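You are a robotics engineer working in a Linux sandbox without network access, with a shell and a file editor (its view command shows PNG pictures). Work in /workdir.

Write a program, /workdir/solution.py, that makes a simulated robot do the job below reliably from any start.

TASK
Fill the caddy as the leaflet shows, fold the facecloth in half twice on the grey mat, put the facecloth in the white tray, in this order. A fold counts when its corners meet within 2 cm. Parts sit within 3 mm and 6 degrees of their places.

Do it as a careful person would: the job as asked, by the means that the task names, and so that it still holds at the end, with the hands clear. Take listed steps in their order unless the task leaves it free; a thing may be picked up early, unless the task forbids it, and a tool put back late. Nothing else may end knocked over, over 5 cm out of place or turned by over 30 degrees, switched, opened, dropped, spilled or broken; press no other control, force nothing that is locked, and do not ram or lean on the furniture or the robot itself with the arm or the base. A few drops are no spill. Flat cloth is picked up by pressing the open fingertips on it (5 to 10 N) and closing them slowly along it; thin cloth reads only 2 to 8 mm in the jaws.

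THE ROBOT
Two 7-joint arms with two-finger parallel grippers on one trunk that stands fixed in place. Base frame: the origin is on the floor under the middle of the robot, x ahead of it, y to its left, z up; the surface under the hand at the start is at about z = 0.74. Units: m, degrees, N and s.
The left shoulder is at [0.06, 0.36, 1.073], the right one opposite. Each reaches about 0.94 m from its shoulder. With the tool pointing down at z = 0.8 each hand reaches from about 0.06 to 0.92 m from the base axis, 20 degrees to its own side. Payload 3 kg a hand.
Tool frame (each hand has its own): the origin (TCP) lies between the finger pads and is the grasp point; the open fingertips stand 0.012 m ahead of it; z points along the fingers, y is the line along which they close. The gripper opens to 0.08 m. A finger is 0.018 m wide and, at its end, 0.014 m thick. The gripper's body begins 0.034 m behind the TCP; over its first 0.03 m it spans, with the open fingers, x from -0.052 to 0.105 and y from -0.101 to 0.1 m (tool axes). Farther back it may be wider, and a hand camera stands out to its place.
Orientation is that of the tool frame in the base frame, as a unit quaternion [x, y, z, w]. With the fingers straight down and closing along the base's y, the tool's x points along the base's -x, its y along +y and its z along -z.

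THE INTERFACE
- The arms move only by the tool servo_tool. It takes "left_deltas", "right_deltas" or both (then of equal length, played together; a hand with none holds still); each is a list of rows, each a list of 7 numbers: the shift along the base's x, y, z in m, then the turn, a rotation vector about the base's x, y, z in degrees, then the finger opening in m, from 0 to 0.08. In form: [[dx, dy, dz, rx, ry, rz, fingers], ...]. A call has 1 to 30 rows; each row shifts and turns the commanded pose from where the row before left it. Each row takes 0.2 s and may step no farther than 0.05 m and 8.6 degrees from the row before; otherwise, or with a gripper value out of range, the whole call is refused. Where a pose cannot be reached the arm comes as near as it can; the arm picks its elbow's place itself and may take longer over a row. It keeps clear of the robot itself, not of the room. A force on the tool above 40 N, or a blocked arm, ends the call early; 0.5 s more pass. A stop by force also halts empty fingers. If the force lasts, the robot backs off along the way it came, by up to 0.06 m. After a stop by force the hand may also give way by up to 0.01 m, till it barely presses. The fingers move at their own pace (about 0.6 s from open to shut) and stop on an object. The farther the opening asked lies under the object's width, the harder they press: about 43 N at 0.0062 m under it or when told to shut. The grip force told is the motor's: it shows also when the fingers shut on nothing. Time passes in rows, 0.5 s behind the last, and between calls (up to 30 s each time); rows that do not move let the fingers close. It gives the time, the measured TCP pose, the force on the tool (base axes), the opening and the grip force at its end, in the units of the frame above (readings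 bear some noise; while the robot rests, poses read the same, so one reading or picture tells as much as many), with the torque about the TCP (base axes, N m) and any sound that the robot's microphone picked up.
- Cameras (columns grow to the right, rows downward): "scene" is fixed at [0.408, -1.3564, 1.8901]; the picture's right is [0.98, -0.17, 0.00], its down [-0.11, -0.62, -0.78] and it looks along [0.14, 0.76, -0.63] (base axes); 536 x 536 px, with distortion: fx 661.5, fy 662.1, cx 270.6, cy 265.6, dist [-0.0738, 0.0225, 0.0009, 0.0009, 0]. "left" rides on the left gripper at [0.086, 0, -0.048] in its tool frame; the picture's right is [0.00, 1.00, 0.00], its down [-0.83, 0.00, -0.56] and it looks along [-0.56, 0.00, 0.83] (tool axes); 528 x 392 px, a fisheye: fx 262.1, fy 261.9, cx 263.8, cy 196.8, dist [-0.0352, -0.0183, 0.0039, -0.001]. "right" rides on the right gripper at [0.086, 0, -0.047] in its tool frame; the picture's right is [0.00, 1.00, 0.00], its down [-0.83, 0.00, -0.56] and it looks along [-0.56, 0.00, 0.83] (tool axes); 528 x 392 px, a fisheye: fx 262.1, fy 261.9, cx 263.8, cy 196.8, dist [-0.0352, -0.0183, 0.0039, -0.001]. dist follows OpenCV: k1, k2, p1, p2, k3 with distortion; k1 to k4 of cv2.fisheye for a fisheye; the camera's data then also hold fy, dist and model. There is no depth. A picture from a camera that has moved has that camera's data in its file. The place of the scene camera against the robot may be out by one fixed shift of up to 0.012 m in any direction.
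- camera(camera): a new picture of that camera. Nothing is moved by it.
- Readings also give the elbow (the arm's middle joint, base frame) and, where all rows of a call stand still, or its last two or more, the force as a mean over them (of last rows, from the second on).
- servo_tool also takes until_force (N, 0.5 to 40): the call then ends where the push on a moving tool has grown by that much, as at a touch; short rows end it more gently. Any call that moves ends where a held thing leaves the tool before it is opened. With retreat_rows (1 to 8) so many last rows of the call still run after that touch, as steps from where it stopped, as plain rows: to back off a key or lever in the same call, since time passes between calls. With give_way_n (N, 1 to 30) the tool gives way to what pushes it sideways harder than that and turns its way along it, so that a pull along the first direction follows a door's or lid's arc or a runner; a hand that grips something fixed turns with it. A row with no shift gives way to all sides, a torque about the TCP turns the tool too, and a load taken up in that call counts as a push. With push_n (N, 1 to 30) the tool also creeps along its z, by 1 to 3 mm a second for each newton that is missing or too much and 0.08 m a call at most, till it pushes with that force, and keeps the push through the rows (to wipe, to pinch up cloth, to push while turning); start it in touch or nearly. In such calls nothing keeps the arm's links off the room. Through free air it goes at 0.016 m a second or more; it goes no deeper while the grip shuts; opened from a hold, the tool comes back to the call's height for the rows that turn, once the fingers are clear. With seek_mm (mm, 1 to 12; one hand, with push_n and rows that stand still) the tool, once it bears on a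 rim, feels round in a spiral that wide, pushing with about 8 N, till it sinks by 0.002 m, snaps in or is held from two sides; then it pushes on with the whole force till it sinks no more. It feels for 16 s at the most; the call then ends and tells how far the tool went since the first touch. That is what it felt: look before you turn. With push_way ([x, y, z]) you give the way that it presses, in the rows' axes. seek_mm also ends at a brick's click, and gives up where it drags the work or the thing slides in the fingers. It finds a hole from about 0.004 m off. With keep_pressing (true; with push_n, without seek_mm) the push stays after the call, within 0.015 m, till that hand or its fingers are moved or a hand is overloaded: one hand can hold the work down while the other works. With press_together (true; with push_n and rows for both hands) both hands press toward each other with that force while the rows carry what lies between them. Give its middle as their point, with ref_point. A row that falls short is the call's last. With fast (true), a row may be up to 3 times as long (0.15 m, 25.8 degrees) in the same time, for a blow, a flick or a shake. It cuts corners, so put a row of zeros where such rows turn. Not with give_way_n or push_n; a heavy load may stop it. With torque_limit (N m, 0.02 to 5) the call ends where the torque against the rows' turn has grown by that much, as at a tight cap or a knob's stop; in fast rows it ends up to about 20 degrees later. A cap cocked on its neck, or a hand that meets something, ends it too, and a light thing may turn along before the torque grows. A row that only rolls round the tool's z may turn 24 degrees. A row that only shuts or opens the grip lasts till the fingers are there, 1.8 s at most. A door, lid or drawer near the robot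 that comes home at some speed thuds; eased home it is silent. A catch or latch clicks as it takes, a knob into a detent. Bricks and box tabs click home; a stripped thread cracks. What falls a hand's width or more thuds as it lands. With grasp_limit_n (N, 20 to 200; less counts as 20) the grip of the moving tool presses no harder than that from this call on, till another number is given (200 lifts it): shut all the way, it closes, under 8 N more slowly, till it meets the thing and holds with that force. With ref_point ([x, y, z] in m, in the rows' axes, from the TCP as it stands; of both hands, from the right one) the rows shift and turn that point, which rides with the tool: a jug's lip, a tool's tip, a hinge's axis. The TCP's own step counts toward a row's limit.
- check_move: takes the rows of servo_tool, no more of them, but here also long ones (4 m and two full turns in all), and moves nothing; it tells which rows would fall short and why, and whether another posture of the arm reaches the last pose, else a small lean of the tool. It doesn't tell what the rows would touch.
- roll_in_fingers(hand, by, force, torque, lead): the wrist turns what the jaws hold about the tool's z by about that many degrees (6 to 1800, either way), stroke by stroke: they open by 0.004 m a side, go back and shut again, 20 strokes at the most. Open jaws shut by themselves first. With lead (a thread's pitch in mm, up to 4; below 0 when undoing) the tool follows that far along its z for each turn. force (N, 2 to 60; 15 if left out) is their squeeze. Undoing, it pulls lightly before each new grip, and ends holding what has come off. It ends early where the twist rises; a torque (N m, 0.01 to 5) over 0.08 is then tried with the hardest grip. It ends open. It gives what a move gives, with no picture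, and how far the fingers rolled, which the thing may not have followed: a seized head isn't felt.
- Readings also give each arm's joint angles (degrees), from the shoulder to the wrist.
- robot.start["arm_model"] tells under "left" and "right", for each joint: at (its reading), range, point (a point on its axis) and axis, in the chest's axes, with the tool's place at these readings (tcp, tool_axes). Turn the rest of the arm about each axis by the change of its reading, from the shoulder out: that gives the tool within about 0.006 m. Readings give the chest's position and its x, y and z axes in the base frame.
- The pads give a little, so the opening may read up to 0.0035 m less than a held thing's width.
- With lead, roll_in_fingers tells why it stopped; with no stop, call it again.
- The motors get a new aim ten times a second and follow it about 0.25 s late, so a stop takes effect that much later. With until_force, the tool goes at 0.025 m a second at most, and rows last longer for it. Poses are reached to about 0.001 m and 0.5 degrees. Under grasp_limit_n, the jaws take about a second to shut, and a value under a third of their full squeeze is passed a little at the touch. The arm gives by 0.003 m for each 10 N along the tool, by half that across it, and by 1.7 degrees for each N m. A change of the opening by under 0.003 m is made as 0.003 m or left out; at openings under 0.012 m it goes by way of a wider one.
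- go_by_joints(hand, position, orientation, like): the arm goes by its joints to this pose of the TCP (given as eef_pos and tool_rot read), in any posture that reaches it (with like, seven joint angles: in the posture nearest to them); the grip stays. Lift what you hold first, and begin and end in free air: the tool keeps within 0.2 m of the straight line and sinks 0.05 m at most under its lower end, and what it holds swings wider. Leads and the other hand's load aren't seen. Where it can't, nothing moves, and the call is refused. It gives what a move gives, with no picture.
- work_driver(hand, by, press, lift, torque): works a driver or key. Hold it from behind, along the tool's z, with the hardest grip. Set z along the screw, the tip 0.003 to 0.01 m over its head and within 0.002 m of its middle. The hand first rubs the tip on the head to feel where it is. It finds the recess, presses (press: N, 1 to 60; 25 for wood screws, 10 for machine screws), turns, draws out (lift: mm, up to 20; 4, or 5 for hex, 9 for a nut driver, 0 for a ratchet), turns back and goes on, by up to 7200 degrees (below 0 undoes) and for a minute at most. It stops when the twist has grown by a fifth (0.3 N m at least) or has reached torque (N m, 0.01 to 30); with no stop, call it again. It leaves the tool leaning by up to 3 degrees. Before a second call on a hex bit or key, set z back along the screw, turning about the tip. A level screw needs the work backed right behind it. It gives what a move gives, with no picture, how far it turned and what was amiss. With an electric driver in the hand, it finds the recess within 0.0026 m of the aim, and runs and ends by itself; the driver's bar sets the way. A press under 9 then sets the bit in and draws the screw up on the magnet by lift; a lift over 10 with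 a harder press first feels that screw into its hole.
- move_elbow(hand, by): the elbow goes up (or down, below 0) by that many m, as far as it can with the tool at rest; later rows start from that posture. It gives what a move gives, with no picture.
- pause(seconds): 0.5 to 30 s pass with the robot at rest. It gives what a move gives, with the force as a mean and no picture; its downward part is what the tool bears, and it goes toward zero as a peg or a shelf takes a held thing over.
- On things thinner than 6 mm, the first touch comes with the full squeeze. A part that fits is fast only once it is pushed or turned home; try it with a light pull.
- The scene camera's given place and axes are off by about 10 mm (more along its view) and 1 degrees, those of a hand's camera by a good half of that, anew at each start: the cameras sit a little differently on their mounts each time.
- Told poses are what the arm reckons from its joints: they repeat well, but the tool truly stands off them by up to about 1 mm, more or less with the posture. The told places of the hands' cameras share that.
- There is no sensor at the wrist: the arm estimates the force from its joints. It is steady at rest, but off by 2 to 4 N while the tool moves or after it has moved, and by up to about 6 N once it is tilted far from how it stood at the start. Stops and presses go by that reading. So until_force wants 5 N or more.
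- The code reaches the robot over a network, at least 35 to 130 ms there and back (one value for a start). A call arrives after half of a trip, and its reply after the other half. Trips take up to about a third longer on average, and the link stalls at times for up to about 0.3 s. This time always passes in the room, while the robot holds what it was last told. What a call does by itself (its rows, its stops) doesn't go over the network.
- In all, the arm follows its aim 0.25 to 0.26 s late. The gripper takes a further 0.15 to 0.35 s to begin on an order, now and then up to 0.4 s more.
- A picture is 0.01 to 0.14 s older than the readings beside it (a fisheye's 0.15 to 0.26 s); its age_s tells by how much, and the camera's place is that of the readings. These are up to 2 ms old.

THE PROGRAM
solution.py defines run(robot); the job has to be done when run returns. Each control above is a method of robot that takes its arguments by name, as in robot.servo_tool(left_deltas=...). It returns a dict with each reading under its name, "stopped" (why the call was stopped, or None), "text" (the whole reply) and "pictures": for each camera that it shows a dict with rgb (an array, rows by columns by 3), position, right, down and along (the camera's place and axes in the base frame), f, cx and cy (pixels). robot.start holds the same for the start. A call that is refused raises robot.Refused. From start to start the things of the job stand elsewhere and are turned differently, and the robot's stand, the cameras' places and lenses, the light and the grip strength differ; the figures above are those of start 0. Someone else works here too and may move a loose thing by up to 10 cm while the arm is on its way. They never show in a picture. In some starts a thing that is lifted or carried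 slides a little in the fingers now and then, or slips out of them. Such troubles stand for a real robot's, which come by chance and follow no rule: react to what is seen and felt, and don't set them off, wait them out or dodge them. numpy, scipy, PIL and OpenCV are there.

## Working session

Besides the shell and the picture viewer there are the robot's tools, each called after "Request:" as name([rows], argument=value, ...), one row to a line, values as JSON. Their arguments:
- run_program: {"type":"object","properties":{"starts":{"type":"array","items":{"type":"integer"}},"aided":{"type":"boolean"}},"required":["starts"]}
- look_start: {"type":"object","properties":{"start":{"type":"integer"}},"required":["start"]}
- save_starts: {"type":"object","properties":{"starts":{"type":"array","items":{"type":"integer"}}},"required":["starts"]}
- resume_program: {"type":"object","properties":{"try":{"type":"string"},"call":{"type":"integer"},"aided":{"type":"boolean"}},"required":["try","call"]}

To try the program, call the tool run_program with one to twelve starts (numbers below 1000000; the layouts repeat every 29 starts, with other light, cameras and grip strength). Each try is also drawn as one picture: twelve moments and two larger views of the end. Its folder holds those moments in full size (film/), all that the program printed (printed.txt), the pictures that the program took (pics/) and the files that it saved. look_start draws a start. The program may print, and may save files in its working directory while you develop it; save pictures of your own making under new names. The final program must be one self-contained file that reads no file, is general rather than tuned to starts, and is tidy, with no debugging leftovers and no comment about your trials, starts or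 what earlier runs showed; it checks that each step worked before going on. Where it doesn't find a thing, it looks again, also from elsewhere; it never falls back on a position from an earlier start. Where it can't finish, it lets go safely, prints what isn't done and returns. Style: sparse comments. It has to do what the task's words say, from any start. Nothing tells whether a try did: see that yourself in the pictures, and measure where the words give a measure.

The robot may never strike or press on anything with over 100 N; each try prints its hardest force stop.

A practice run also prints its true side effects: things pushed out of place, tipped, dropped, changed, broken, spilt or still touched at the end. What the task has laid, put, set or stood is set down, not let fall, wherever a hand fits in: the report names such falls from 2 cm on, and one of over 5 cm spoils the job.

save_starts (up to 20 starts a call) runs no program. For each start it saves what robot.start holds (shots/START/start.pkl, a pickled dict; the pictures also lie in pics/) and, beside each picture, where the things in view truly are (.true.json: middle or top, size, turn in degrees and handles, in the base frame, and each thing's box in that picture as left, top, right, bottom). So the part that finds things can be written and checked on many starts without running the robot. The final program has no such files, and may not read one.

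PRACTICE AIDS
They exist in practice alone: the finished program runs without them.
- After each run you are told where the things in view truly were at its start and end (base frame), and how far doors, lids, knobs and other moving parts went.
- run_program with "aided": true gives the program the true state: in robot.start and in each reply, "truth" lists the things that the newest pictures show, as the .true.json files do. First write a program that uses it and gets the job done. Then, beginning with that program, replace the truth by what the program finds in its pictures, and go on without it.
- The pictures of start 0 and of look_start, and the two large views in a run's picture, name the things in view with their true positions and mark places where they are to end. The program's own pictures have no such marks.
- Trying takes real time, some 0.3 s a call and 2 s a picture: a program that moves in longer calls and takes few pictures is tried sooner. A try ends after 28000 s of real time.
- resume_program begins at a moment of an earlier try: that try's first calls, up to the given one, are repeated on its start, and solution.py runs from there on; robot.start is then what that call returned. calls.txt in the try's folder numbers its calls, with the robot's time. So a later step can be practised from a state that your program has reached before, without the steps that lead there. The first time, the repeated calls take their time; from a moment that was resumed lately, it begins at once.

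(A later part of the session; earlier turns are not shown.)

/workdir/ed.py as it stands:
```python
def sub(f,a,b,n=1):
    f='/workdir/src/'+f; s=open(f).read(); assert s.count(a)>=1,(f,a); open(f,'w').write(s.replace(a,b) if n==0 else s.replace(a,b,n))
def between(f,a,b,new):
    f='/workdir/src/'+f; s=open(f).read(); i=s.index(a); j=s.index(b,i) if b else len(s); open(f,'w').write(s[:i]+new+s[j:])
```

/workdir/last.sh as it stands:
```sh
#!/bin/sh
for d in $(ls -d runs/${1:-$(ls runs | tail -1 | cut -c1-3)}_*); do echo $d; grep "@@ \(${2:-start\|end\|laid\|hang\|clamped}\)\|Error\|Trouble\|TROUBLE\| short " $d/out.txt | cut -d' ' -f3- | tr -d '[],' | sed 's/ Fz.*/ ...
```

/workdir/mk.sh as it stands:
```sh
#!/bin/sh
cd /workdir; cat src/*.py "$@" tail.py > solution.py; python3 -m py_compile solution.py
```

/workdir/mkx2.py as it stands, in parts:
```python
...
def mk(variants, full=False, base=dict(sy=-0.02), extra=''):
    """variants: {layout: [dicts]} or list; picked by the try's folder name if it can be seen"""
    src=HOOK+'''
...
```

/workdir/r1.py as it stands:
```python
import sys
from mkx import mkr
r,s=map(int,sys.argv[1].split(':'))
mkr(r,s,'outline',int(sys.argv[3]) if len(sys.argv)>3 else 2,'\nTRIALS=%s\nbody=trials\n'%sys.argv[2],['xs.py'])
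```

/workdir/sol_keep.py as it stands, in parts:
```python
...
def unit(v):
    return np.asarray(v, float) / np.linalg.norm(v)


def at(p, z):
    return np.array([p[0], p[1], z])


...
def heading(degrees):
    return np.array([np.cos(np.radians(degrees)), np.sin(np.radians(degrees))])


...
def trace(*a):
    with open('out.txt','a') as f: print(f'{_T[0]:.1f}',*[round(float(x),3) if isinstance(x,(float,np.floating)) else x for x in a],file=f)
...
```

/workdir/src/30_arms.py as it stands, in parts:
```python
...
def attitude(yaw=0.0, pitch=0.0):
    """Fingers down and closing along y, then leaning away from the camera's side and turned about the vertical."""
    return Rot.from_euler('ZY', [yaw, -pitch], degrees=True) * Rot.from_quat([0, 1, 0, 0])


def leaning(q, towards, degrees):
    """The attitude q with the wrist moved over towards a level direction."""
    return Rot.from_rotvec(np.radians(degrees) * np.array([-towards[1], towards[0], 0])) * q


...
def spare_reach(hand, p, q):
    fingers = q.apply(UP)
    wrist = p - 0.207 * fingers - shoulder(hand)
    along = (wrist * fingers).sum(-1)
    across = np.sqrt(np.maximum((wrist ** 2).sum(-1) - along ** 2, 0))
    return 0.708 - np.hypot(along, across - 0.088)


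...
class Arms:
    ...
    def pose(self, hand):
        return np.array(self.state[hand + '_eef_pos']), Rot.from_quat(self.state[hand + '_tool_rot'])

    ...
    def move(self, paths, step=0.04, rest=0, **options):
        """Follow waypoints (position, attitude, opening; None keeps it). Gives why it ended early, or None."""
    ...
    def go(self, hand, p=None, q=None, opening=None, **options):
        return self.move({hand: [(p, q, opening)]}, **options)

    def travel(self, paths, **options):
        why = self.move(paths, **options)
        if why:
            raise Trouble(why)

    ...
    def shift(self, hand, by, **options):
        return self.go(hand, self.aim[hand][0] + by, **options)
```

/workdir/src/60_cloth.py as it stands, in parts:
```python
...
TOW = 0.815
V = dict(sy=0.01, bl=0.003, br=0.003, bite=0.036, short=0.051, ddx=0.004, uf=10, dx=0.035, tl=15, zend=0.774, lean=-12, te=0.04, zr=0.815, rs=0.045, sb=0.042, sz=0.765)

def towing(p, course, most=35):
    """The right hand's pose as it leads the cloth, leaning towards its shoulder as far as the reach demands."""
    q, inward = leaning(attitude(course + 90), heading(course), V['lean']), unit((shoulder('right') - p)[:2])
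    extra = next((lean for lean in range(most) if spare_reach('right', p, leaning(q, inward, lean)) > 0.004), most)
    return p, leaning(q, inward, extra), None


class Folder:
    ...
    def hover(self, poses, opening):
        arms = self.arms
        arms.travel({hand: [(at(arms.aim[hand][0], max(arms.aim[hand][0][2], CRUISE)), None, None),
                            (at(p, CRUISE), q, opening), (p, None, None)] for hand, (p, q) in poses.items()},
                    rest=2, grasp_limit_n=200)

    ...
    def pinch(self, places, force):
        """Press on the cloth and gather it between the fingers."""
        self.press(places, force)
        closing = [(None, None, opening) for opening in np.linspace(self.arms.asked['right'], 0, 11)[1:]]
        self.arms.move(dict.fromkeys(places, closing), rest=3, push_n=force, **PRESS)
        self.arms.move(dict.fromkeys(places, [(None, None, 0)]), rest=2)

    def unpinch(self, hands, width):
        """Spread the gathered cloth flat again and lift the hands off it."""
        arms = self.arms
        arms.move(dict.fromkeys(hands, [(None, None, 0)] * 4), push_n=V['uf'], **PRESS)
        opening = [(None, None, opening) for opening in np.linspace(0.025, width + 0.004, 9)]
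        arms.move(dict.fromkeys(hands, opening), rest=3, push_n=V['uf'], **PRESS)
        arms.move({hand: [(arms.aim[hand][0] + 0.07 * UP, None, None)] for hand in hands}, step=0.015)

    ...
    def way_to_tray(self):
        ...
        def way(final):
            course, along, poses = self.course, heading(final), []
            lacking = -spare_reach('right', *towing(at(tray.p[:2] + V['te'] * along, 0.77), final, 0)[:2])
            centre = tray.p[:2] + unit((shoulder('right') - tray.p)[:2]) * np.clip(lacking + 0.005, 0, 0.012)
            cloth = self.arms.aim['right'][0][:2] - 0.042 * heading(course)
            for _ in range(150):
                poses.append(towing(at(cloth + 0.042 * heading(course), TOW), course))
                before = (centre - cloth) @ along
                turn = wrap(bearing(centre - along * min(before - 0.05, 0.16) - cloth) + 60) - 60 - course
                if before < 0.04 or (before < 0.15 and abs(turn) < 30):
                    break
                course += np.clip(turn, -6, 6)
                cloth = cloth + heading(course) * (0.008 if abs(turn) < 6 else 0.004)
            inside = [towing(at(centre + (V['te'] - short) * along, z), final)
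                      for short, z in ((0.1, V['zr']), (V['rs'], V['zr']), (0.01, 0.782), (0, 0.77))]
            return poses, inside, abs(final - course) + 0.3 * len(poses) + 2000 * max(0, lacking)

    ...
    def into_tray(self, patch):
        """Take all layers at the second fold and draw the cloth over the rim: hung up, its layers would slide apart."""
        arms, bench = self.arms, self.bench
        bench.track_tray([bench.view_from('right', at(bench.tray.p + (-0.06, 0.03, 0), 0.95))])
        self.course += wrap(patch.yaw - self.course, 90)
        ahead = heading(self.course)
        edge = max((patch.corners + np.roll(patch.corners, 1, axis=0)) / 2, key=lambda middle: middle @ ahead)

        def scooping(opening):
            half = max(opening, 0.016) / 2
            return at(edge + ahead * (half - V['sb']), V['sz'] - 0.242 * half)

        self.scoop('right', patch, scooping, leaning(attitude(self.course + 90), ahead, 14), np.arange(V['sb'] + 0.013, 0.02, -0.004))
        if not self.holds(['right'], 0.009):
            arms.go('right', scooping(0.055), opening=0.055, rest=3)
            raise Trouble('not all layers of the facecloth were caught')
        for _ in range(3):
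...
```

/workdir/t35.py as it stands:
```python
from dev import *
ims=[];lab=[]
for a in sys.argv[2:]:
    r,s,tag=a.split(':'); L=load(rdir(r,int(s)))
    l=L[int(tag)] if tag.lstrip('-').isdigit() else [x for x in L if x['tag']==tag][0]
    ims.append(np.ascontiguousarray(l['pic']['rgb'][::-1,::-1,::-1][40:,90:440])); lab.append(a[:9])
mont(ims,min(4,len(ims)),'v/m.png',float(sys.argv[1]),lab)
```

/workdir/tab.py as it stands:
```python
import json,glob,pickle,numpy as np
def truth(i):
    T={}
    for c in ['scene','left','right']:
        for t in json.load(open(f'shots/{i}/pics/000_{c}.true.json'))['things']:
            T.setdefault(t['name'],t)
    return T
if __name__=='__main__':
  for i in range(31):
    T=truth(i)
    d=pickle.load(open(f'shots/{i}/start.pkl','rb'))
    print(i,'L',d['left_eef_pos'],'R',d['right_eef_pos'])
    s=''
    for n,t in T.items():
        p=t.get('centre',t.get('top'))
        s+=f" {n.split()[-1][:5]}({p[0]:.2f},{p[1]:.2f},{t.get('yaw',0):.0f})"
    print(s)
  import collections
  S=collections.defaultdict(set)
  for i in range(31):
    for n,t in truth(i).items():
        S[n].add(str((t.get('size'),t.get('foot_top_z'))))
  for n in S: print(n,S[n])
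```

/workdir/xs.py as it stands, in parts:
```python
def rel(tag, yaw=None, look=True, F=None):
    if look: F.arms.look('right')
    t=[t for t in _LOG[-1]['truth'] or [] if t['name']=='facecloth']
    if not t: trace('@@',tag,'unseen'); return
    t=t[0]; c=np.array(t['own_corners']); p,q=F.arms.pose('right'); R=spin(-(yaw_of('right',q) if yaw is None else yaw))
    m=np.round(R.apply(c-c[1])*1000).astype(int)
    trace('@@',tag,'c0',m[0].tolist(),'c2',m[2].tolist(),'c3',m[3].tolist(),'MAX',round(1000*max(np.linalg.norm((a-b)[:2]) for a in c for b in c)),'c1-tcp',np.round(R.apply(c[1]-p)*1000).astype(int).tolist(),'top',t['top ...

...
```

```bash
cd /workdir; python3 sd.py 78
```

```text
148 bite:.036,short:.051,zr:.845 L2 R13,-2 [c c0 9,-11 c3 -4,20 op7.8 g11] [o c0 11,-5 c3 -11,17 op7.5 g11] ==(7,1)(14,-1)(10,-15) M18 t79
     [c 5 -2 -14|-101 op14.2] [e 4 1 -12|-73] [l 18 -1 -6|-93] ==(16,15)(15,-2)(15,-7) M23 t81
150 bite:.044,short:.059,zr:.845 L2 R10,-3 [c c0 10,-7 c3 -8,24 op8.6 g26] [o c0 12,-2 c3 -12,20 op6.8 g20] ==(5,10)(10,-2)(8,-7) M17 t90
     [c 10 -2 -7|-115 op10.4] [e 8 0 -6|-82] [l 13 -2 -4|-103] ==(5,11)(9,-4)(7,-6) M17 t82
152 bite:.044,short:.059,sb:.052 L3 R11,-3 [c c0 5,-10 c3 13,1 op11.2 g29] [o c0 6,-9 c3 12,4 op9.9 g27] ==(4,9)(11,-3)(6,-8) M17 t80
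     [c 13 -3 -8|-100 op14.3] [e 16 1 -5|-64] [l 20 -3 -5|-97] ==(6,20)(9,-3)(5,-6) M26 t81
154 bite:.048,short:.064,zr:.845 L-1 R13,-3 [c c0 5,-10 c3 13,-3 op10.1 g37] [o c0 8,-9 c3 15,1 op8.8 g32] ==(8,13)(12,-2)(6,-7) M20 t87
     [c 13 -3 -7|-107 op11.5] [e 12 1 -5|-75] [l 30 6 10|-90] ==(18,24)(14,2)(14,6) M30 t82
161 bite:.036,short:.051,sb:.052 L1 R15,-3 [c c0 10,-9 c3 -3,23 op7.9 g14] [o c0 12,-5 c3 -11,18 op7.4 g13] ==(10,7)(16,-2)(13,-12) M19 t78
     [c 8 -3 -13|-104 op13.6] [e 8 0 -10|-70] [l 21 0 -2|-97] ==(18,20)(18,-1)(21,-3) M27 t81
164 bite:.048,short:.064,sb:.052 L4 R13,-3 [c c0 6,-9 c3 13,0 op11.7 g26] [o c0 9,-12 c3 15,-1 op7.8 g25] ==(5,13)(13,-2)(6,-2) M17 t80
     [c 15 -3 -3|-100 op14.3] [e 9 -4 -5|-80] [l 29 -1 8|-97] ==(18,26)(15,-2)(16,6) M31 t84
169 bite:.044,short:.059,sb:.052,zr:.845 L2 R16,-4 [c c0 10,-8 c3 0,25 op8.2 g26] [o c0 13,-3 c3 -12,23 op6.8 g22] ==(10,14)(17,-2)(14,-5) M19 t79
     [c 15 -2 -5|-100 op14.6] [e 12 -1 -6|-72] [l 28 1 4|-98] ==(19,28)(19,0)(20,3) M34 t83
170 bite:.036,short:.051,sz:.761 L0 R15,-3 [c c0 8,-1 c3 6,17 op8.3 g12] [o c0 7,2 c3 -10,15 op7.6 g10] ==(14,7)(15,-3)(12,-9) M16 t77
     [c 7 -3 -9|-102 op11.0] [e 9 3 -5|-67] [l 27 8 6|-104] ==(17,24)(18,6)(17,4) M29 t82
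172 bite:.044,short:.059,sz:.761 L3 R15,-3 [c c0 11,-7 c3 -7,24 op8.8 g23] [o c0 12,-3 c3 -13,20 op7.0 g18] ==(5,20)(14,-2)(10,3) M24 t82
     [c 22 -3 2|-112 op14.3] [e 16 -1 2|-85] [l 47 14 22|-119] ==(20,46)(18,13)(20,21) M50 t84
173 bite:.026,short:.036,zr:.845 L4 R12,-4 [c c0 9,-7 c3 9,2 op4.6 g43] [o c0 12,-7 c3 -3,3 op4.4 g43] ==(5,3)(12,-3)(9,-14) M17 t77
     [c 7 -3 -14|-103 op13.0] [e 3 -2 -13|-70] [l 9 -2 -11|-89] ==(12,7)(12,-4)(10,-12) M20 t81
```

```bash
cd /workdir; cat >> xs.py <<'E'


def lead(F, patch, centre, yaw, floor):
    arms, out, bite = F.arms, -patch.left, V['eb']
    edge = patch.ends['right'] + V['sx'] * patch.ahead
    h = patch.yaw - 90; pose = lambda h, lean: leaning(attitude(h + 90), heading(h), lean)
    if V['mode'] == 'scoop':
        openings = np.r_[np.arange(bite + 0.01, 0.02, -0.004), 0]; sl = np.sin(np.radians(V['el']))
        def scooping(opening, rise=0.0):
            half = max(opening, 0.016) / 2
            return at(edge + out * (half + 0.012 * sl - bite), V['ez'] + 0.012 + sl * half + rise)
        F.hover({'right': (scooping(openings[0], 0.08), pose(h, V['el']))}, openings[0])
        arms.travel({'right': [(scooping(openings[0], 0.04), None, None)]})
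        arms.go('right', scooping(openings[0]), step=0.006, rest=2)
        arms.move({'right': [(scooping(now), None, then) for now, then in zip(openings, np.r_[openings[1:], 0])]}, rest=3)
        arms.go('right', opening=0, rest=2); start = scooping(0)[:2]
    else:
        start = edge - out * bite
        F.hover({'right': (at(start, 0.85), pose(h, 0))}, V['w']); F.pinch({'right': at(start, 0.776)}, 12)
    rel('clamped', patch.yaw, F=F); trace('@@ start F', arms.state['right_contact_force'])
    final = yaw - 90; d = heading(final); prof = np.array(V['prof']); side = V['sx'] * heading(yaw)
    arms.travel({'right': [(at(start, prof[0, 1]), pose(h, prof[0, 2]), None)]}, step=0.01)
    for a, z, lean in prof:
        arms.travel({'right': [(at(centre + side + d * a, z), pose(final, lean), None)]}, step=V['ts'])
        if V['peek']: rel('laid', yaw, F=F)
    if V['mode'] == 'scoop':
        arms.go('right', opening=V['so'], rest=4)
        arms.shift('right', at(V['sout'] * d, 0.04), step=0.01)
    else: F.unpinch(['right'], V['w'])
    F.centre = centre

V.update(eb=0.05, el=17, ez=0.738, mode='scoop', w=0.06)
E
python3 r1.py 75:119 "[dict(fn='lead',ty=0,sx=0.015,so=0.05,sout=0.015,prof=[(-0.12,0.84,0),(-0.03,0.84,0),(0.02,0.785,5),(0.035,0.77,14)])]"
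```

```text
resume at 56
```

Request:
resume_program(try="075_start119", call=56, aided=true)

```text
start 119: the program ran to its end; ended at 160 s after 21 calls; force stops 1, the hardest at 40 N; side effects: none; picture: runs/079_start119/film.png
truly, at the start (base frame, m): manicure caddy middle [0.776, 0.211, 0.752], turned -96.0 degrees; hand mist bottle middle [0.568, 0.383, 0.783], turned 156.0 degrees; cotton pad jar middle [0.571, 0.227, 0.765], turned 38.0 degrees; buffer block middle [0.747, 0.382, 0.782], turned 96.0 degrees; hand balm tub middle [0.645, 0.261, 0.766], turned 168.0 degrees; finger bowl middle [0.561, 0.314, 0.757], turned -100.0 degrees; cuticle oil dropper middle [0.657, 0.135, 0.775], turned 173.0 degrees; scrubbing brush middle [0.562, 0.109, 0.752], turned -53.0 degrees; wooden jar lid middle [0.581, -0.396, 0.753], turned -5.0 degrees; facecloth middle [0.739, -0.105, 0.743], its own corners [[0.591, 0.05, 0.743], [0.594, -0.252, 0.743], [0.878, -0.254, 0.743], [0.874, 0.047, 0.744]], 100% lying open; grey mat top [0.695, -0.11, 0.74], turned -90.0 degrees; tray top [0.822, -0.437, 0.744], turned -79.0 degrees; white tray middle [0.822, -0.437, 0.755], turned -79.0 degrees
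truly, at the end (base frame, m): manicure caddy middle [0.776, 0.211, 0.752], turned -96.0 degrees; hand mist bottle middle [0.568, 0.383, 0.783], turned 156.0 degrees; cotton pad jar middle [0.571, 0.227, 0.765], turned 38.0 degrees; buffer block middle [0.747, 0.382, 0.782], turned 96.0 degrees; hand balm tub middle [0.645, 0.261, 0.766], turned 168.0 degrees; finger bowl middle [0.561, 0.314, 0.757], turned -100.0 degrees; cuticle oil dropper middle [0.657, 0.135, 0.775], turned 173.0 degrees; scrubbing brush middle [0.562, 0.109, 0.752], turned -53.0 degrees; wooden jar lid middle [0.581, -0.396, 0.753], turned -5.0 degrees; facecloth middle [0.819, -0.404, 0.763], its own corners [[0.893, -0.483, 0.76], [0.768, -0.342, 0.744], [0.884, -0.489, 0.747], [0.889, -0.498, 0.751]], 31% lying open; grey mat top [0.695, -0.11, 0.74], turned -90.0 degrees; tray top [0.822, -0.437, 0.744], turned -79.0 degrees; white tray middle [0.822, -0.437, 0.755], turned -79.0 degrees
```

```bash
cd /workdir; ./last.sh; python3 r1.py 75:119 "[dict(fn='lead',mode='omega',eb=0.052,ty=0,sx=0.015,prof=[(-0.12,0.84,0),(-0.03,0.84,0),(0.01,0.79,0),(0.025,0.775,0)])]"
```

```text
runs/079_start119
start c0 3 0 21 c2 10 -2 5 c3 3 -14 12 MAX 14 c1-tcp 73 -62 -186 top 0.78 0.27 op 0.08
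right  -0.7 -22.4   9.9 0.927 stopped in row 4 (right hand): the force on the tool passed its limit at 40 N (the readings are from
clamped c0 4 25 46 c2 4 -2 9 c3 -4 -10 19 MAX 36 c1-tcp 39 -20 -18 top 0.791 0.26 op 0.013
start F 1.0 1.2 5.2
laid c0 32 39 115 c2 29 -9 82 c3 23 -13 94 MAX 53 c1-tcp 12 -17 -94 top 0.861 0.22 op 0.012
laid c0 29 -51 109 c2 27 -100 77 c3 19 -104 91 MAX 106 c1-tcp 14 72 -88 top 0.86 0.26 op 0.012
laid c0 57 -101 52 c2 44 -154 12 c3 38 -158 29 MAX 162 c1-tcp -15 123 -29 top 0.817 0.27 op 0.009
laid c0 88 -117 58 c2 76 -165 11 c3 70 -169 30 MAX 183 c1-tcp -48 135 -31 top 0.809 0.28 op 0.009
end c0 97 -162 16 c2 87 -166 3 c3 90 -176 7 MAX 197 c1-tcp -25 101 -186 top 0.807 0.31 op 0.08
resume at 56
```

Request:
resume_program(try="075_start119", call=56, aided=true)

```text
start 119: the program ran to its end; ended at 163 s after 23 calls; force stops 0; side effects: none; picture: runs/080_start119/film.png
truly, at the start (base frame, m): manicure caddy middle [0.776, 0.211, 0.752], turned -96.0 degrees; hand mist bottle middle [0.568, 0.383, 0.783], turned 156.0 degrees; cotton pad jar middle [0.571, 0.227, 0.765], turned 38.0 degrees; buffer block middle [0.747, 0.382, 0.782], turned 96.0 degrees; hand balm tub middle [0.645, 0.261, 0.766], turned 168.0 degrees; finger bowl middle [0.561, 0.314, 0.757], turned -100.0 degrees; cuticle oil dropper middle [0.657, 0.135, 0.775], turned 173.0 degrees; scrubbing brush middle [0.562, 0.109, 0.752], turned -53.0 degrees; wooden jar lid middle [0.581, -0.396, 0.753], turned -5.0 degrees; facecloth middle [0.739, -0.105, 0.743], its own corners [[0.591, 0.05, 0.743], [0.594, -0.252, 0.743], [0.878, -0.254, 0.743], [0.874, 0.047, 0.744]], 100% lying open; grey mat top [0.695, -0.11, 0.74], turned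 -90.0 degrees; tray top [0.822, -0.437, 0.744], turned -79.0 degrees; white tray middle [0.822, -0.437, 0.755], turned -79.0 degrees
truly, at the end (base frame, m): manicure caddy middle [0.776, 0.211, 0.752], turned -96.0 degrees; hand mist bottle middle [0.568, 0.383, 0.783], turned 156.0 degrees; cotton pad jar middle [0.571, 0.227, 0.765], turned 38.0 degrees; buffer block middle [0.747, 0.382, 0.782], turned 96.0 degrees; hand balm tub middle [0.645, 0.261, 0.766], turned 168.0 degrees; finger bowl middle [0.561, 0.314, 0.757], turned -100.0 degrees; cuticle oil dropper middle [0.657, 0.135, 0.775], turned 173.0 degrees; scrubbing brush middle [0.562, 0.109, 0.752], turned -53.0 degrees; wooden jar lid middle [0.581, -0.396, 0.753], turned -5.0 degrees; facecloth middle [0.82, -0.425, 0.758], its own corners [[0.899, -0.472, 0.762], [0.893, -0.464, 0.747], [0.902, -0.466, 0.752], [0.896, -0.489, 0.75]], 26% lying open; grey mat top [0.695, -0.11, 0.74], turned -90.0 degrees; tray top [0.822, -0.437, 0.744], turned -79.0 degrees; white tray middle [0.822, -0.437, 0.755], turned -79.0 degrees
```

```bash
cd /workdir; ./last.sh; python3 t35.py 0.8 79:119:1 79:119:2 79:119:5 79:119:6 80:119:1 80:119:2 80:119:5 80:119:6
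```

```text
runs/080_start119
start c0 3 0 21 c2 10 -2 5 c3 3 -14 12 MAX 14 c1-tcp 73 -62 -186 top 0.78 0.27 op 0.08
clamped c0 -6 -2 27 c2 12 0 9 c3 2 -12 13 MAX 18 c1-tcp 44 -25 -22 top 0.778 0.23 op 0.014
start F 0.8 -0.9 11.5
laid c0 -3 2 34 c2 12 2 10 c3 2 -10 6 MAX 15 c1-tcp 46 -22 -38 top 0.853 0.15 op 0.013
laid c0 -3 2 34 c2 12 2 10 c3 2 -10 6 MAX 15 c1-tcp 45 -22 -39 top 0.853 0.2 op 0.013
laid c0 -4 1 36 c2 9 -1 15 c3 1 -11 10 MAX 13 c1-tcp 47 -22 -41 top 0.804 0.23 op 0.013
laid c0 -7 4 25 c2 9 2 10 c3 -2 -10 9 MAX 16 c1-tcp 48 -27 -27 top 0.79 0.24 op 0.013
end c0 4 -9 15 c2 8 -4 5 c3 -2 -25 3 MAX 25 c1-tcp 75 -42 -184 top 0.784 0.26 op 0.08
```

View /workdir/v/m.png

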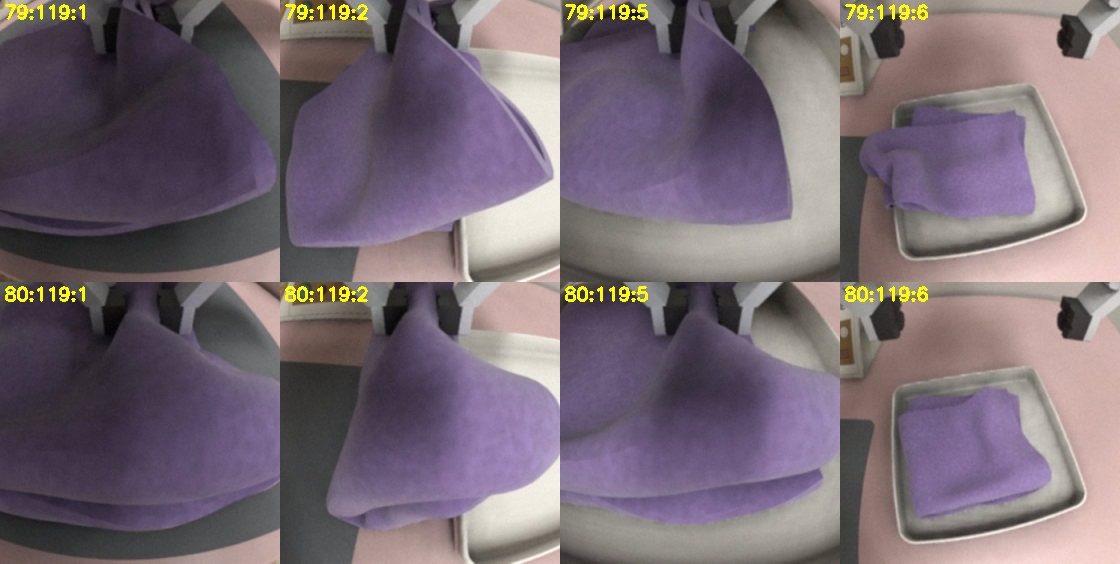

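```bash
cd /workdir; python3 - <<'E'
from ed import *
f='60_cloth.py'
sub(f,"""            lacking = -spare_reach('right', *towing(at(tray.p[:2] + V['te'] * along, 0.77), final, 0)[:2])
            centre = tray.p[:2] + unit(""","""            centre = tray.p[:2] + V['sx'] * heading(final - 90)
            lacking = -spare_reach('right', *towing(at(centre + V['te'] * along, 0.77), final, 0)[:2])
            centre += unit(""")
sub(f,"key=lambda middle: middle @ ahead)\n","key=lambda middle: middle @ ahead)\n        edge = edge + V['sx'] * heading(self.course - 90)\n")
sub(f,"sz=0.765)","sz=0.765, sx=0.0)")
sub(f,"bite=0.036, short=0.051","bite=0.026, short=0.036")
E
python3 -c "
from mkx2 import *
a=dict(sx=.03);b=dict(sx=.03,zr=.845);c=dict(sx=.03,zr=.87,rs=.06);d=dict(zr=.865,rs=.06)
mk({3:a,5:b,7:c,9:d,16:b,19:c,24:d,25:a,27:b,28:c})"
```

```text
(no output)
```

Request:
run_program(starts=[177,179,181,183,190,193,198,199,201,202], aided=true)

```text
start 177: the program ran to its end; ended at 179 s after 81 calls; force stops 0; side effects: none; picture: runs/081_start177/film.png
truly, at the start (base frame, m): manicure caddy middle [0.776, 0.211, 0.752], turned -96.0 degrees; hand mist bottle middle [0.568, 0.383, 0.783], turned 156.0 degrees; cotton pad jar middle [0.571, 0.227, 0.765], turned 38.0 degrees; buffer block middle [0.747, 0.382, 0.782], turned 96.0 degrees; hand balm tub middle [0.645, 0.261, 0.766], turned 168.0 degrees; finger bowl middle [0.561, 0.314, 0.757], turned -100.0 degrees; cuticle oil dropper middle [0.657, 0.135, 0.775], turned 173.0 degrees; scrubbing brush middle [0.562, 0.109, 0.752], turned -53.0 degrees; wooden jar lid middle [0.581, -0.396, 0.753], turned -5.0 degrees; facecloth middle [0.739, -0.105, 0.743], its own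 corners [[0.591, 0.05, 0.743], [0.594, -0.252, 0.743], [0.878, -0.254, 0.743], [0.874, 0.047, 0.744]], 100% lying open; grey mat top [0.695, -0.11, 0.74], turned -90.0 degrees; tray top [0.822, -0.437, 0.744], turned -79.0 degrees; white tray middle [0.822, -0.437, 0.755], turned -79.0 degrees
truly, at the end (base frame, m): manicure caddy middle [0.776, 0.211, 0.752], turned -96.0 degrees; hand mist bottle middle [0.568, 0.383, 0.783], turned 156.0 degrees; cotton pad jar middle [0.571, 0.227, 0.765], turned 38.0 degrees; buffer block middle [0.747, 0.382, 0.782], turned 96.0 degrees; hand balm tub middle [0.645, 0.261, 0.766], turned 168.0 degrees; finger bowl middle [0.561, 0.314, 0.757], turned -100.0 degrees; cuticle oil dropper middle [0.657, 0.135, 0.775], turned 173.0 degrees; scrubbing brush middle [0.562, 0.109, 0.752], turned -53.0 degrees; wooden jar lid middle [0.581, -0.396, 0.753], turned -5.0 degrees; facecloth middle [0.817, -0.432, 0.758], its own corners [[0.737, -0.402, 0.769], [0.74, -0.392, 0.747], [0.723, -0.393, 0.75], [0.726, -0.386, 0.759]], 27% lying open; grey mat top [0.695, -0.11, 0.74], turned -90.0 degrees; tray top [0.822, -0.437, 0.744], turned -79.0 degrees; white tray middle [0.822, -0.437, 0.755], turned -79.0 degrees

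start 179: the program ran to its end; ended at 195 s after 84 calls; force stops 0; side effects: none; picture: runs/081_start179/film.png
truly, at the start (base frame, m): manicure caddy middle [0.818, 0.366, 0.752], turned -85.0 degrees; hand mist bottle middle [0.643, 0.298, 0.783], turned 116.0 degrees; cotton pad jar middle [0.635, 0.431, 0.765], turned -77.0 degrees; buffer block middle [0.594, 0.527, 0.782], turned -106.0 degrees; hand balm tub middle [0.557, 0.369, 0.766], turned -144.0 degrees; finger bowl middle [0.58, 0.612, 0.757], turned 117.0 degrees; cuticle oil dropper middle [0.561, 0.285, 0.775], turned 55.0 degrees; scrubbing brush middle [0.808, 0.573, 0.752], turned -81.0 degrees; wooden jar lid middle [0.584, -0.189, 0.753], turned -175.0 degrees; facecloth middle [0.741, 0.045, 0.743], its own corners [[0.599, 0.205, 0.743], [0.59, -0.096, 0.743], [0.873, -0.11, 0.743], [0.882, 0.191, 0.744]], 100% lying open; grey mat top [0.695, 0.04, 0.74], turned -90.0 degrees; tray top [0.77, -0.32, 0.744], turned -68.0 degrees; white tray middle [0.77, -0.32, 0.755], turned -68.0 degrees
truly, at the end (base frame, m): manicure caddy middle [0.818, 0.366, 0.752], turned -85.0 degrees; hand mist bottle middle [0.643, 0.298, 0.783], turned 116.0 degrees; cotton pad jar middle [0.635, 0.431, 0.765], turned -77.0 degrees; buffer block middle [0.594, 0.527, 0.782], turned -106.0 degrees; hand balm tub middle [0.557, 0.369, 0.766], turned -144.0 degrees; finger bowl middle [0.58, 0.612, 0.757], turned 117.0 degrees; cuticle oil dropper middle [0.561, 0.285, 0.775], turned 55.0 degrees; scrubbing brush middle [0.808, 0.573, 0.752], turned -81.0 degrees; wooden jar lid middle [0.584, -0.189, 0.753], turned -175.0 degrees; facecloth middle [0.763, -0.318, 0.758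], its own corners [[0.677, -0.306, 0.765], [0.676, -0.295, 0.747], [0.666, -0.295, 0.752], [0.666, -0.29, 0.759]], 27% lying open; grey mat top [0.695, 0.04, 0.74], turned -90.0 degrees; tray top [0.771, -0.32, 0.744], turned -68.0 degrees; white tray middle [0.771, -0.32, 0.755], turned -68.0 degrees

start 181: the program ran to its end; ended at 186 s after 81 calls; force stops 0; side effects: none; picture: runs/081_start181/film.png
truly, at the start (base frame, m): manicure caddy middle [0.803, 0.163, 0.752], turned 81.0 degrees; hand mist bottle middle [0.731, 0.386, 0.783], turned -117.0 degrees; cotton pad jar middle [0.666, 0.211, 0.765], turned 91.0 degrees; buffer block middle [0.659, 0.341, 0.782], turned -15.0 degrees; hand balm tub middle [0.634, 0.101, 0.766], turned 119.0 degrees; finger bowl middle [0.569, 0.308, 0.757], turned 112.0 degrees; cuticle oil dropper middle [0.639, 0.275, 0.775], turned -141.0 degrees; scrubbing brush middle [0.569, 0.164, 0.752], turned -78.0 degrees; wooden jar lid middle [0.664, -0.465, 0.753], turned 122.0 degrees; facecloth middle [0.719, -0.202, 0.743], its own corners [[0.572, -0.046, 0.743], [0.573, -0.347, 0.743], [0.856, -0.352, 0.743], [0.856, -0.051, 0.744]], 100% lying open; grey mat top [0.695, -0.16, 0.74], turned -90.0 degrees; tray top [0.84, -0.488, 0.744], turned -106.0 degrees
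truly, at the end (base frame, m): manicure caddy middle [0.803, 0.163, 0.752], turned 81.0 degrees; hand mist bottle middle [0.731, 0.386, 0.783], turned -117.0 degrees; cotton pad jar middle [0.666, 0.211, 0.765], turned 91.0 degrees; buffer block middle [0.659, 0.341, 0.782], turned -15.0 degrees; hand balm tub middle [0.634, 0.101, 0.766], turned 119.0 degrees; finger bowl middle [0.569, 0.308, 0.757], turned 112.0 degrees; cuticle oil dropper middle [0.639, 0.275, 0.775], turned -141.0 degrees; scrubbing brush middle [0.569, 0.164, 0.752], turned -78.0 degrees; wooden jar lid middle [0.664, -0.465, 0.753], turned 122.0 degrees; facecloth middle [0.838, -0.496, 0.759], its own corners [[0.776, -0.442, 0.768], [0.779, -0.427, 0.747], [0.769, -0.422, 0.752], [0.78, -0.418, 0.76]], 26% lying open; grey mat top [0.695, -0.16, 0.74], turned -90.0 degrees; tray top [0.84, -0.488, 0.744], turned -106.0 degrees; white tray middle [0.84, -0.488, 0.755], turned -106.0 degrees

start 183: the program ran to its end; ended at 180 s after 81 calls; force stops 0; side effects: none; picture: runs/081_start183/film.png
truly, at the start (base frame, m): manicure caddy middle [0.823, 0.326, 0.752], turned 90.0 degrees; hand mist bottle middle [0.581, 0.398, 0.783], turned 177.0 degrees; cotton pad jar middle [0.674, 0.418, 0.765], turned -111.0 degrees; buffer block middle [0.714, 0.274, 0.782], turned 125.0 degrees; hand balm tub middle [0.787, 0.144, 0.766], turned -58.0 degrees; finger bowl middle [0.676, 0.145, 0.757], turned 105.0 degrees; cuticle oil dropper middle [0.591, 0.186, 0.775], turned -161.0 degrees; scrubbing brush middle [0.592, 0.309, 0.752], turned 111.0 degrees; wooden jar lid middle [0.555, -0.436, 0.753], turned -141.0 degrees; facecloth middle [0.734, -0.079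, 0.743], its own corners [[0.598, 0.086, 0.743], [0.578, -0.214, 0.743], [0.861, -0.238, 0.743], [0.88, 0.062, 0.744]], 100% lying open; grey mat top [0.695, -0.06, 0.74], turned -90.0 degrees; tray top [0.739, -0.363, 0.744], turned -74.0 degrees; white tray middle [0.739, -0.363, 0.755], turned -74.0 degrees
truly, at the end (base frame, m): manicure caddy middle [0.823, 0.326, 0.752], turned 90.0 degrees; hand mist bottle middle [0.581, 0.398, 0.783], turned 177.0 degrees; cotton pad jar middle [0.674, 0.418, 0.765], turned -111.0 degrees; buffer block middle [0.714, 0.274, 0.782], turned 125.0 degrees; hand balm tub middle [0.787, 0.144, 0.766], turned -58.0 degrees; finger bowl middle [0.676, 0.145, 0.757], turned 105.0 degrees; cuticle oil dropper middle [0.591, 0.186, 0.775], turned -161.0 degrees; scrubbing brush middle [0.592, 0.309, 0.752], turned 111.0 degrees; wooden jar lid middle [0.555, -0.436, 0.753], turned -141.0 degrees; facecloth middle [0.743, -0.364, 0.758], its own corners [[0.658, -0.331, 0.768], [0.666, -0.32, 0.747], [0.653, -0.322, 0.752], [0.654, -0.316, 0.759]], 26% lying open; grey mat top [0.695, -0.06, 0.74], turned -90.0 degrees; tray top [0.739, -0.364, 0.744], turned -74.0 degrees; white tray middle [0.739, -0.364, 0.755], turned -74.0 degrees

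start 190: the program ran to its end; ended at 176 s after 81 calls; force stops 0; side effects: none; picture: runs/081_start190/film.png
truly, at the start (base frame, m): manicure caddy middle [0.752, 0.221, 0.752], turned 92.0 degrees; hand mist bottle middle [0.841, 0.385, 0.783], turned 78.0 degrees; cotton pad jar middle [0.812, 0.491, 0.765], turned -120.0 degrees; buffer block middle [0.749, 0.4, 0.782], turned 4.0 degrees; hand balm tub middle [0.564, 0.354, 0.766], turned 49.0 degrees; finger bowl middle [0.578, 0.503, 0.757], turned -29.0 degrees; cuticle oil dropper middle [0.62, 0.294, 0.775], turned -128.0 degrees; scrubbing brush middle [0.598, 0.151, 0.752], turned 126.0 degrees; wooden jar lid middle [0.593, -0.416, 0.753], turned -78.0 degrees; facecloth middle [0.707, -0.082, 0.743], its own corners [[0.543, 0.056, 0.743], [0.579, -0.243, 0.743], [0.861, -0.215, 0.743], [0.826, 0.083, 0.744]], 100% lying open; grey mat top [0.695, -0.06, 0.74], turned -90.0 degrees; tray top [0.788, -0.383, 0.744], turned -72.0 degrees
truly, at the end (base frame, m): manicure caddy middle [0.752, 0.221, 0.752], turned 92.0 degrees; hand mist bottle middle [0.841, 0.385, 0.783], turned 78.0 degrees; cotton pad jar middle [0.812, 0.491, 0.765], turned -120.0 degrees; buffer block middle [0.749, 0.4, 0.782], turned 4.0 degrees; hand balm tub middle [0.564, 0.354, 0.766], turned 49.0 degrees; finger bowl middle [0.578, 0.503, 0.757], turned -29.0 degrees; cuticle oil dropper middle [0.62, 0.294, 0.775], turned -128.0 degrees; scrubbing brush middle [0.598, 0.151, 0.752], turned 126.0 degrees; wooden jar lid middle [0.593, -0.416, 0.753], turned -78.0 degrees; facecloth middle [0.785, -0.387, 0.757], its own corners [[0.704, -0.372, 0.771], [0.7, -0.351, 0.748], [0.685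, -0.354, 0.753], [0.691, -0.359, 0.759]], 29% lying open; grey mat top [0.695, -0.06, 0.74], turned -90.0 degrees; tray top [0.788, -0.383, 0.744], turned -72.0 degrees; white tray middle [0.788, -0.383, 0.755], turned -72.0 degrees

start 193: the program ran to its end; ended at 182 s after 81 calls; force stops 0; side effects: none; picture: runs/081_start193/film.png
truly, at the start (base frame, m): manicure caddy middle [0.801, 0.151, 0.752], turned -94.0 degrees; hand mist bottle middle [0.829, 0.358, 0.783], turned 142.0 degrees; cotton pad jar middle [0.59, 0.208, 0.765], turned -98.0 degrees; buffer block middle [0.675, 0.191, 0.782], turned -67.0 degrees; hand balm tub middle [0.643, 0.285, 0.766], turned -86.0 degrees; finger bowl middle [0.515, 0.296, 0.757], turned 120.0 degrees; cuticle oil dropper middle [0.714, 0.328, 0.775], turned 121.0 degrees; scrubbing brush middle [0.621, 0.051, 0.752], turned -73.0 degrees; wooden jar lid middle [0.615, -0.397, 0.753], turned 50.0 degrees; facecloth middle [0.713, -0.152, 0.743], its own corners [[0.592, 0.024, 0.743], [0.547, -0.273, 0.743], [0.826, -0.321, 0.743], [0.87, -0.023, 0.744]], 100% lying open; grey mat top [0.695, -0.16, 0.74], turned -90.0 degrees; tray top [0.792, -0.474, 0.744], turned -102.0 degrees; white tray middle [0.792, -0.474, 0.755], turned -102.0 degrees
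truly, at the end (base frame, m): manicure caddy middle [0.801, 0.151, 0.752], turned -94.0 degrees; hand mist bottle middle [0.829, 0.358, 0.783], turned 142.0 degrees; cotton pad jar middle [0.59, 0.208, 0.765], turned -98.0 degrees; buffer block middle [0.675, 0.191, 0.782], turned -67.0 degrees; hand balm tub middle [0.643, 0.285, 0.766], turned -86.0 degrees; finger bowl middle [0.515, 0.296, 0.757], turned 120.0 degrees; cuticle oil dropper middle [0.714, 0.328, 0.775], turned 121.0 degrees; scrubbing brush middle [0.622, 0.051, 0.752], turned -72.0 degrees; wooden jar lid middle [0.615, -0.397, 0.753], turned 50.0 degrees; facecloth middle [0.787, -0.47, 0.758], its own corners [[0.722, -0.412, 0.766], [0.725, -0.411, 0.747], [0.709, -0.412, 0.748], [0.715, -0.401, 0.759]], 26% lying open; grey mat top [0.695, -0.16, 0.74], turned -90.0 degrees; tray top [0.792, -0.474, 0.744], turned -102.0 degrees; white tray middle [0.792, -0.474, 0.755], turned -102.0 degrees

start 198: the program ran to its end; ended at 165 s after 79 calls; force stops 0; side effects: none; picture: runs/081_start198/film.png
truly, at the start (base frame, m): manicure caddy middle [0.789, 0.262, 0.752], turned -85.0 degrees; hand mist bottle middle [0.596, 0.359, 0.783], turned -112.0 degrees; cotton pad jar middle [0.663, 0.27, 0.765], turned -13.0 degrees; buffer block middle [0.675, 0.187, 0.782], turned -11.0 degrees; hand balm tub middle [0.564, 0.215, 0.766], turned -46.0 degrees; finger bowl middle [0.746, 0.45, 0.757], turned -36.0 degrees; cuticle oil dropper middle [0.542, 0.35, 0.775], turned -130.0 degrees; scrubbing brush middle [0.635, 0.107, 0.752], turned 130.0 degrees; wooden jar lid middle [0.54, -0.427, 0.753], turned -79.0 degrees; facecloth middle [0.716, -0.131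, 0.743], its own corners [[0.558, 0.013, 0.743], [0.581, -0.287, 0.743], [0.864, -0.271, 0.743], [0.841, 0.029, 0.744]], 100% lying open; grey mat top [0.695, -0.11, 0.74], turned -90.0 degrees; tray top [0.709, -0.396, 0.744], turned -90.0 degrees; white tray middle [0.709, -0.396, 0.755], turned -90.0 degrees
truly, at the end (base frame, m): manicure caddy middle [0.789, 0.262, 0.752], turned -85.0 degrees; hand mist bottle middle [0.596, 0.359, 0.783], turned -112.0 degrees; cotton pad jar middle [0.663, 0.27, 0.765], turned -13.0 degrees; buffer block middle [0.675, 0.187, 0.782], turned -11.0 degrees; hand balm tub middle [0.564, 0.215, 0.766], turned -46.0 degrees; finger bowl middle [0.746, 0.45, 0.757], turned -36.0 degrees; cuticle oil dropper middle [0.542, 0.35, 0.775], turned -130.0 degrees; scrubbing brush middle [0.635, 0.107, 0.752], turned 130.0 degrees; wooden jar lid middle [0.54, -0.427, 0.753], turned -79.0 degrees; facecloth middle [0.709, -0.397, 0.758], its own corners [[0.639, -0.346, 0.767], [0.649, -0.33, 0.748], [0.633, -0.333, 0.749], [0.63, -0.324, 0.756]], 27% lying open; grey mat top [0.695, -0.11, 0.74], turned -90.0 degrees; tray top [0.709, -0.396, 0.744], turned -90.0 degrees; white tray middle [0.709, -0.396, 0.755], turned -90.0 degrees

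start 199: the program ran to its end; ended at 171 s after 81 calls; force stops 0; side effects: none; picture: runs/081_start199/film.png
truly, at the start (base frame, m): manicure caddy middle [0.776, 0.332, 0.752], turned -97.0 degrees; hand mist bottle middle [0.64, 0.391, 0.783], turned 154.0 degrees; cotton pad jar middle [0.832, 0.083, 0.765], turned 73.0 degrees; buffer block middle [0.632, 0.154, 0.782], turned 178.0 degrees; hand balm tub middle [0.56, 0.09, 0.766], turned -67.0 degrees; finger bowl middle [0.567, 0.406, 0.757], turned 118.0 degrees; cuticle oil dropper middle [0.582, 0.29, 0.775], turned 141.0 degrees; scrubbing brush middle [0.586, 0.219, 0.752], turned -179.0 degrees; wooden jar lid middle [0.539, -0.348, 0.753], turned -177.0 degrees; facecloth middle [0.675, -0.118, 0.743], its own corners [[0.522, 0.032, 0.743], [0.535, -0.269, 0.743], [0.819, -0.262, 0.743], [0.805, 0.038, 0.744]], 100% lying open; grey mat top [0.695, -0.11, 0.74], turned -90.0 degrees; tray top [0.731, -0.43, 0.744], turned -77.0 degrees; white tray middle [0.731, -0.43, 0.755], turned -77.0 degrees
truly, at the end (base frame, m): manicure caddy middle [0.776, 0.332, 0.752], turned -97.0 degrees; hand mist bottle middle [0.64, 0.391, 0.783], turned 154.0 degrees; cotton pad jar middle [0.832, 0.083, 0.765], turned 73.0 degrees; buffer block middle [0.632, 0.154, 0.782], turned 178.0 degrees; hand balm tub middle [0.56, 0.09, 0.766], turned -67.0 degrees; cuticle oil dropper middle [0.582, 0.29, 0.775], turned 141.0 degrees; scrubbing brush middle [0.586, 0.219, 0.752], turned -179.0 degrees; wooden jar lid middle [0.539, -0.348, 0.753], turned -177.0 degrees; facecloth middle [0.722, -0.421, 0.758], its own corners [[0.644, -0.4, 0.771], [0.639, -0.377, 0.748],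 [0.626, -0.38, 0.752], [0.632, -0.381, 0.76]], 27% lying open; grey mat top [0.695, -0.11, 0.74], turned -90.0 degrees; tray top [0.731, -0.43, 0.744], turned -77.0 degrees; white tray middle [0.731, -0.43, 0.755], turned -77.0 degrees

start 201: the program ran to its end; ended at 182 s after 81 calls; force stops 0; side effects: none; picture: runs/081_start201/film.png
truly, at the start (base frame, m): manicure caddy middle [0.8, 0.335, 0.752], turned 77.0 degrees; hand mist bottle middle [0.633, 0.629, 0.783], turned 39.0 degrees; cotton pad jar middle [0.61, 0.367, 0.765], turned -2.0 degrees; buffer block middle [0.525, 0.371, 0.782], turned -5.0 degrees; hand balm tub middle [0.646, 0.292, 0.766], turned -33.0 degrees; finger bowl middle [0.565, 0.448, 0.757], turned -94.0 degrees; cuticle oil dropper middle [0.561, 0.595, 0.775], turned 171.0 degrees; scrubbing brush middle [0.563, 0.251, 0.752], turned 105.0 degrees; wooden jar lid middle [0.563, -0.192, 0.753], turned -153.0 degrees; facecloth middle [0.696, 0.039, 0.743], its own corners [[0.542, 0.189, 0.743], [0.556, -0.112, 0.743], [0.84, -0.106, 0.743], [0.826, 0.195, 0.744]], 100% lying open; grey mat top [0.695, 0.04, 0.74], turned -90.0 degrees; tray top [0.816, -0.249, 0.744], turned -89.0 degrees; white tray middle [0.816, -0.249, 0.755], turned -89.0 degrees
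truly, at the end (base frame, m): manicure caddy middle [0.8, 0.335, 0.752], turned 77.0 degrees; hand mist bottle middle [0.633, 0.629, 0.783], turned 39.0 degrees; cotton pad jar middle [0.61, 0.367, 0.765], turned -2.0 degrees; buffer block middle [0.525, 0.371, 0.782], turned -5.0 degrees; hand balm tub middle [0.646, 0.292, 0.766], turned -33.0 degrees; finger bowl middle [0.565, 0.448, 0.757], turned -94.0 degrees; cuticle oil dropper middle [0.561, 0.595, 0.775], turned 171.0 degrees; scrubbing brush middle [0.563, 0.251, 0.752], turned 105.0 degrees; wooden jar lid middle [0.563, -0.192, 0.753], turned -153.0 degrees; facecloth middle [0.809, -0.245, 0.758], its own corners [[0.733, -0.201, 0.769], [0.742, -0.189, 0.747], [0.726, -0.187, 0.75], [0.729, -0.182, 0.759]], 27% lying open; grey mat top [0.695, 0.04, 0.74], turned -90.0 degrees; tray top [0.816, -0.249, 0.744], turned -89.0 degrees; white tray middle [0.816, -0.249, 0.755], turned -89.0 degrees

start 202: the program ran to its end; ended at 237 s after 121 calls; force stops 0; side effects: none; picture: runs/081_start202/film.png
truly, at the start (base frame, m): manicure caddy middle [0.809, 0.347, 0.752], turned -97.0 degrees; hand mist bottle middle [0.559, 0.354, 0.783], turned 108.0 degrees; cotton pad jar middle [0.652, 0.463, 0.765], turned -60.0 degrees; buffer block middle [0.605, 0.222, 0.782], turned 59.0 degrees; hand balm tub middle [0.725, 0.147, 0.766], turned 138.0 degrees; finger bowl middle [0.68, 0.302, 0.757], turned -3.0 degrees; cuticle oil dropper middle [0.569, 0.27, 0.775], turned 73.0 degrees; scrubbing brush middle [0.646, 0.144, 0.752], turned -155.0 degrees; wooden jar lid middle [0.554, -0.277, 0.753], turned -53.0 degrees; facecloth middle [0.714, -0.057, 0.743],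 its own corners [[0.565, 0.097, 0.743], [0.57, -0.204, 0.743], [0.853, -0.206, 0.743], [0.849, 0.095, 0.744]], 100% lying open; grey mat top [0.695, -0.06, 0.74], turned -90.0 degrees; tray top [0.788, -0.41, 0.744], turned -65.0 degrees
truly, at the end (base frame, m): manicure caddy middle [0.809, 0.347, 0.752], turned -97.0 degrees; hand mist bottle middle [0.559, 0.354, 0.783], turned 108.0 degrees; cotton pad jar middle [0.652, 0.463, 0.765], turned -60.0 degrees; buffer block middle [0.605, 0.222, 0.782], turned 59.0 degrees; hand balm tub middle [0.725, 0.147, 0.766], turned 138.0 degrees; finger bowl middle [0.68, 0.302, 0.757], turned -3.0 degrees; cuticle oil dropper middle [0.569, 0.27, 0.775], turned 73.0 degrees; scrubbing brush middle [0.646, 0.144, 0.752], turned -155.0 degrees; wooden jar lid middle [0.554, -0.277, 0.753], turned -53.0 degrees; facecloth middle [0.785, -0.429, 0.76], its own corners [[0.699, -0.417, 0.772], [0.695, -0.429, 0.747], [0.692, -0.428, 0.752], [0.687, -0.412, 0.758]], 27% lying open; grey mat top [0.695, -0.06, 0.74], turned -90.0 degrees; tray top [0.788, -0.41, 0.744], turned -65.0 degrees; white tray middle [0.788, -0.41, 0.755], turned -65.0 degrees
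```

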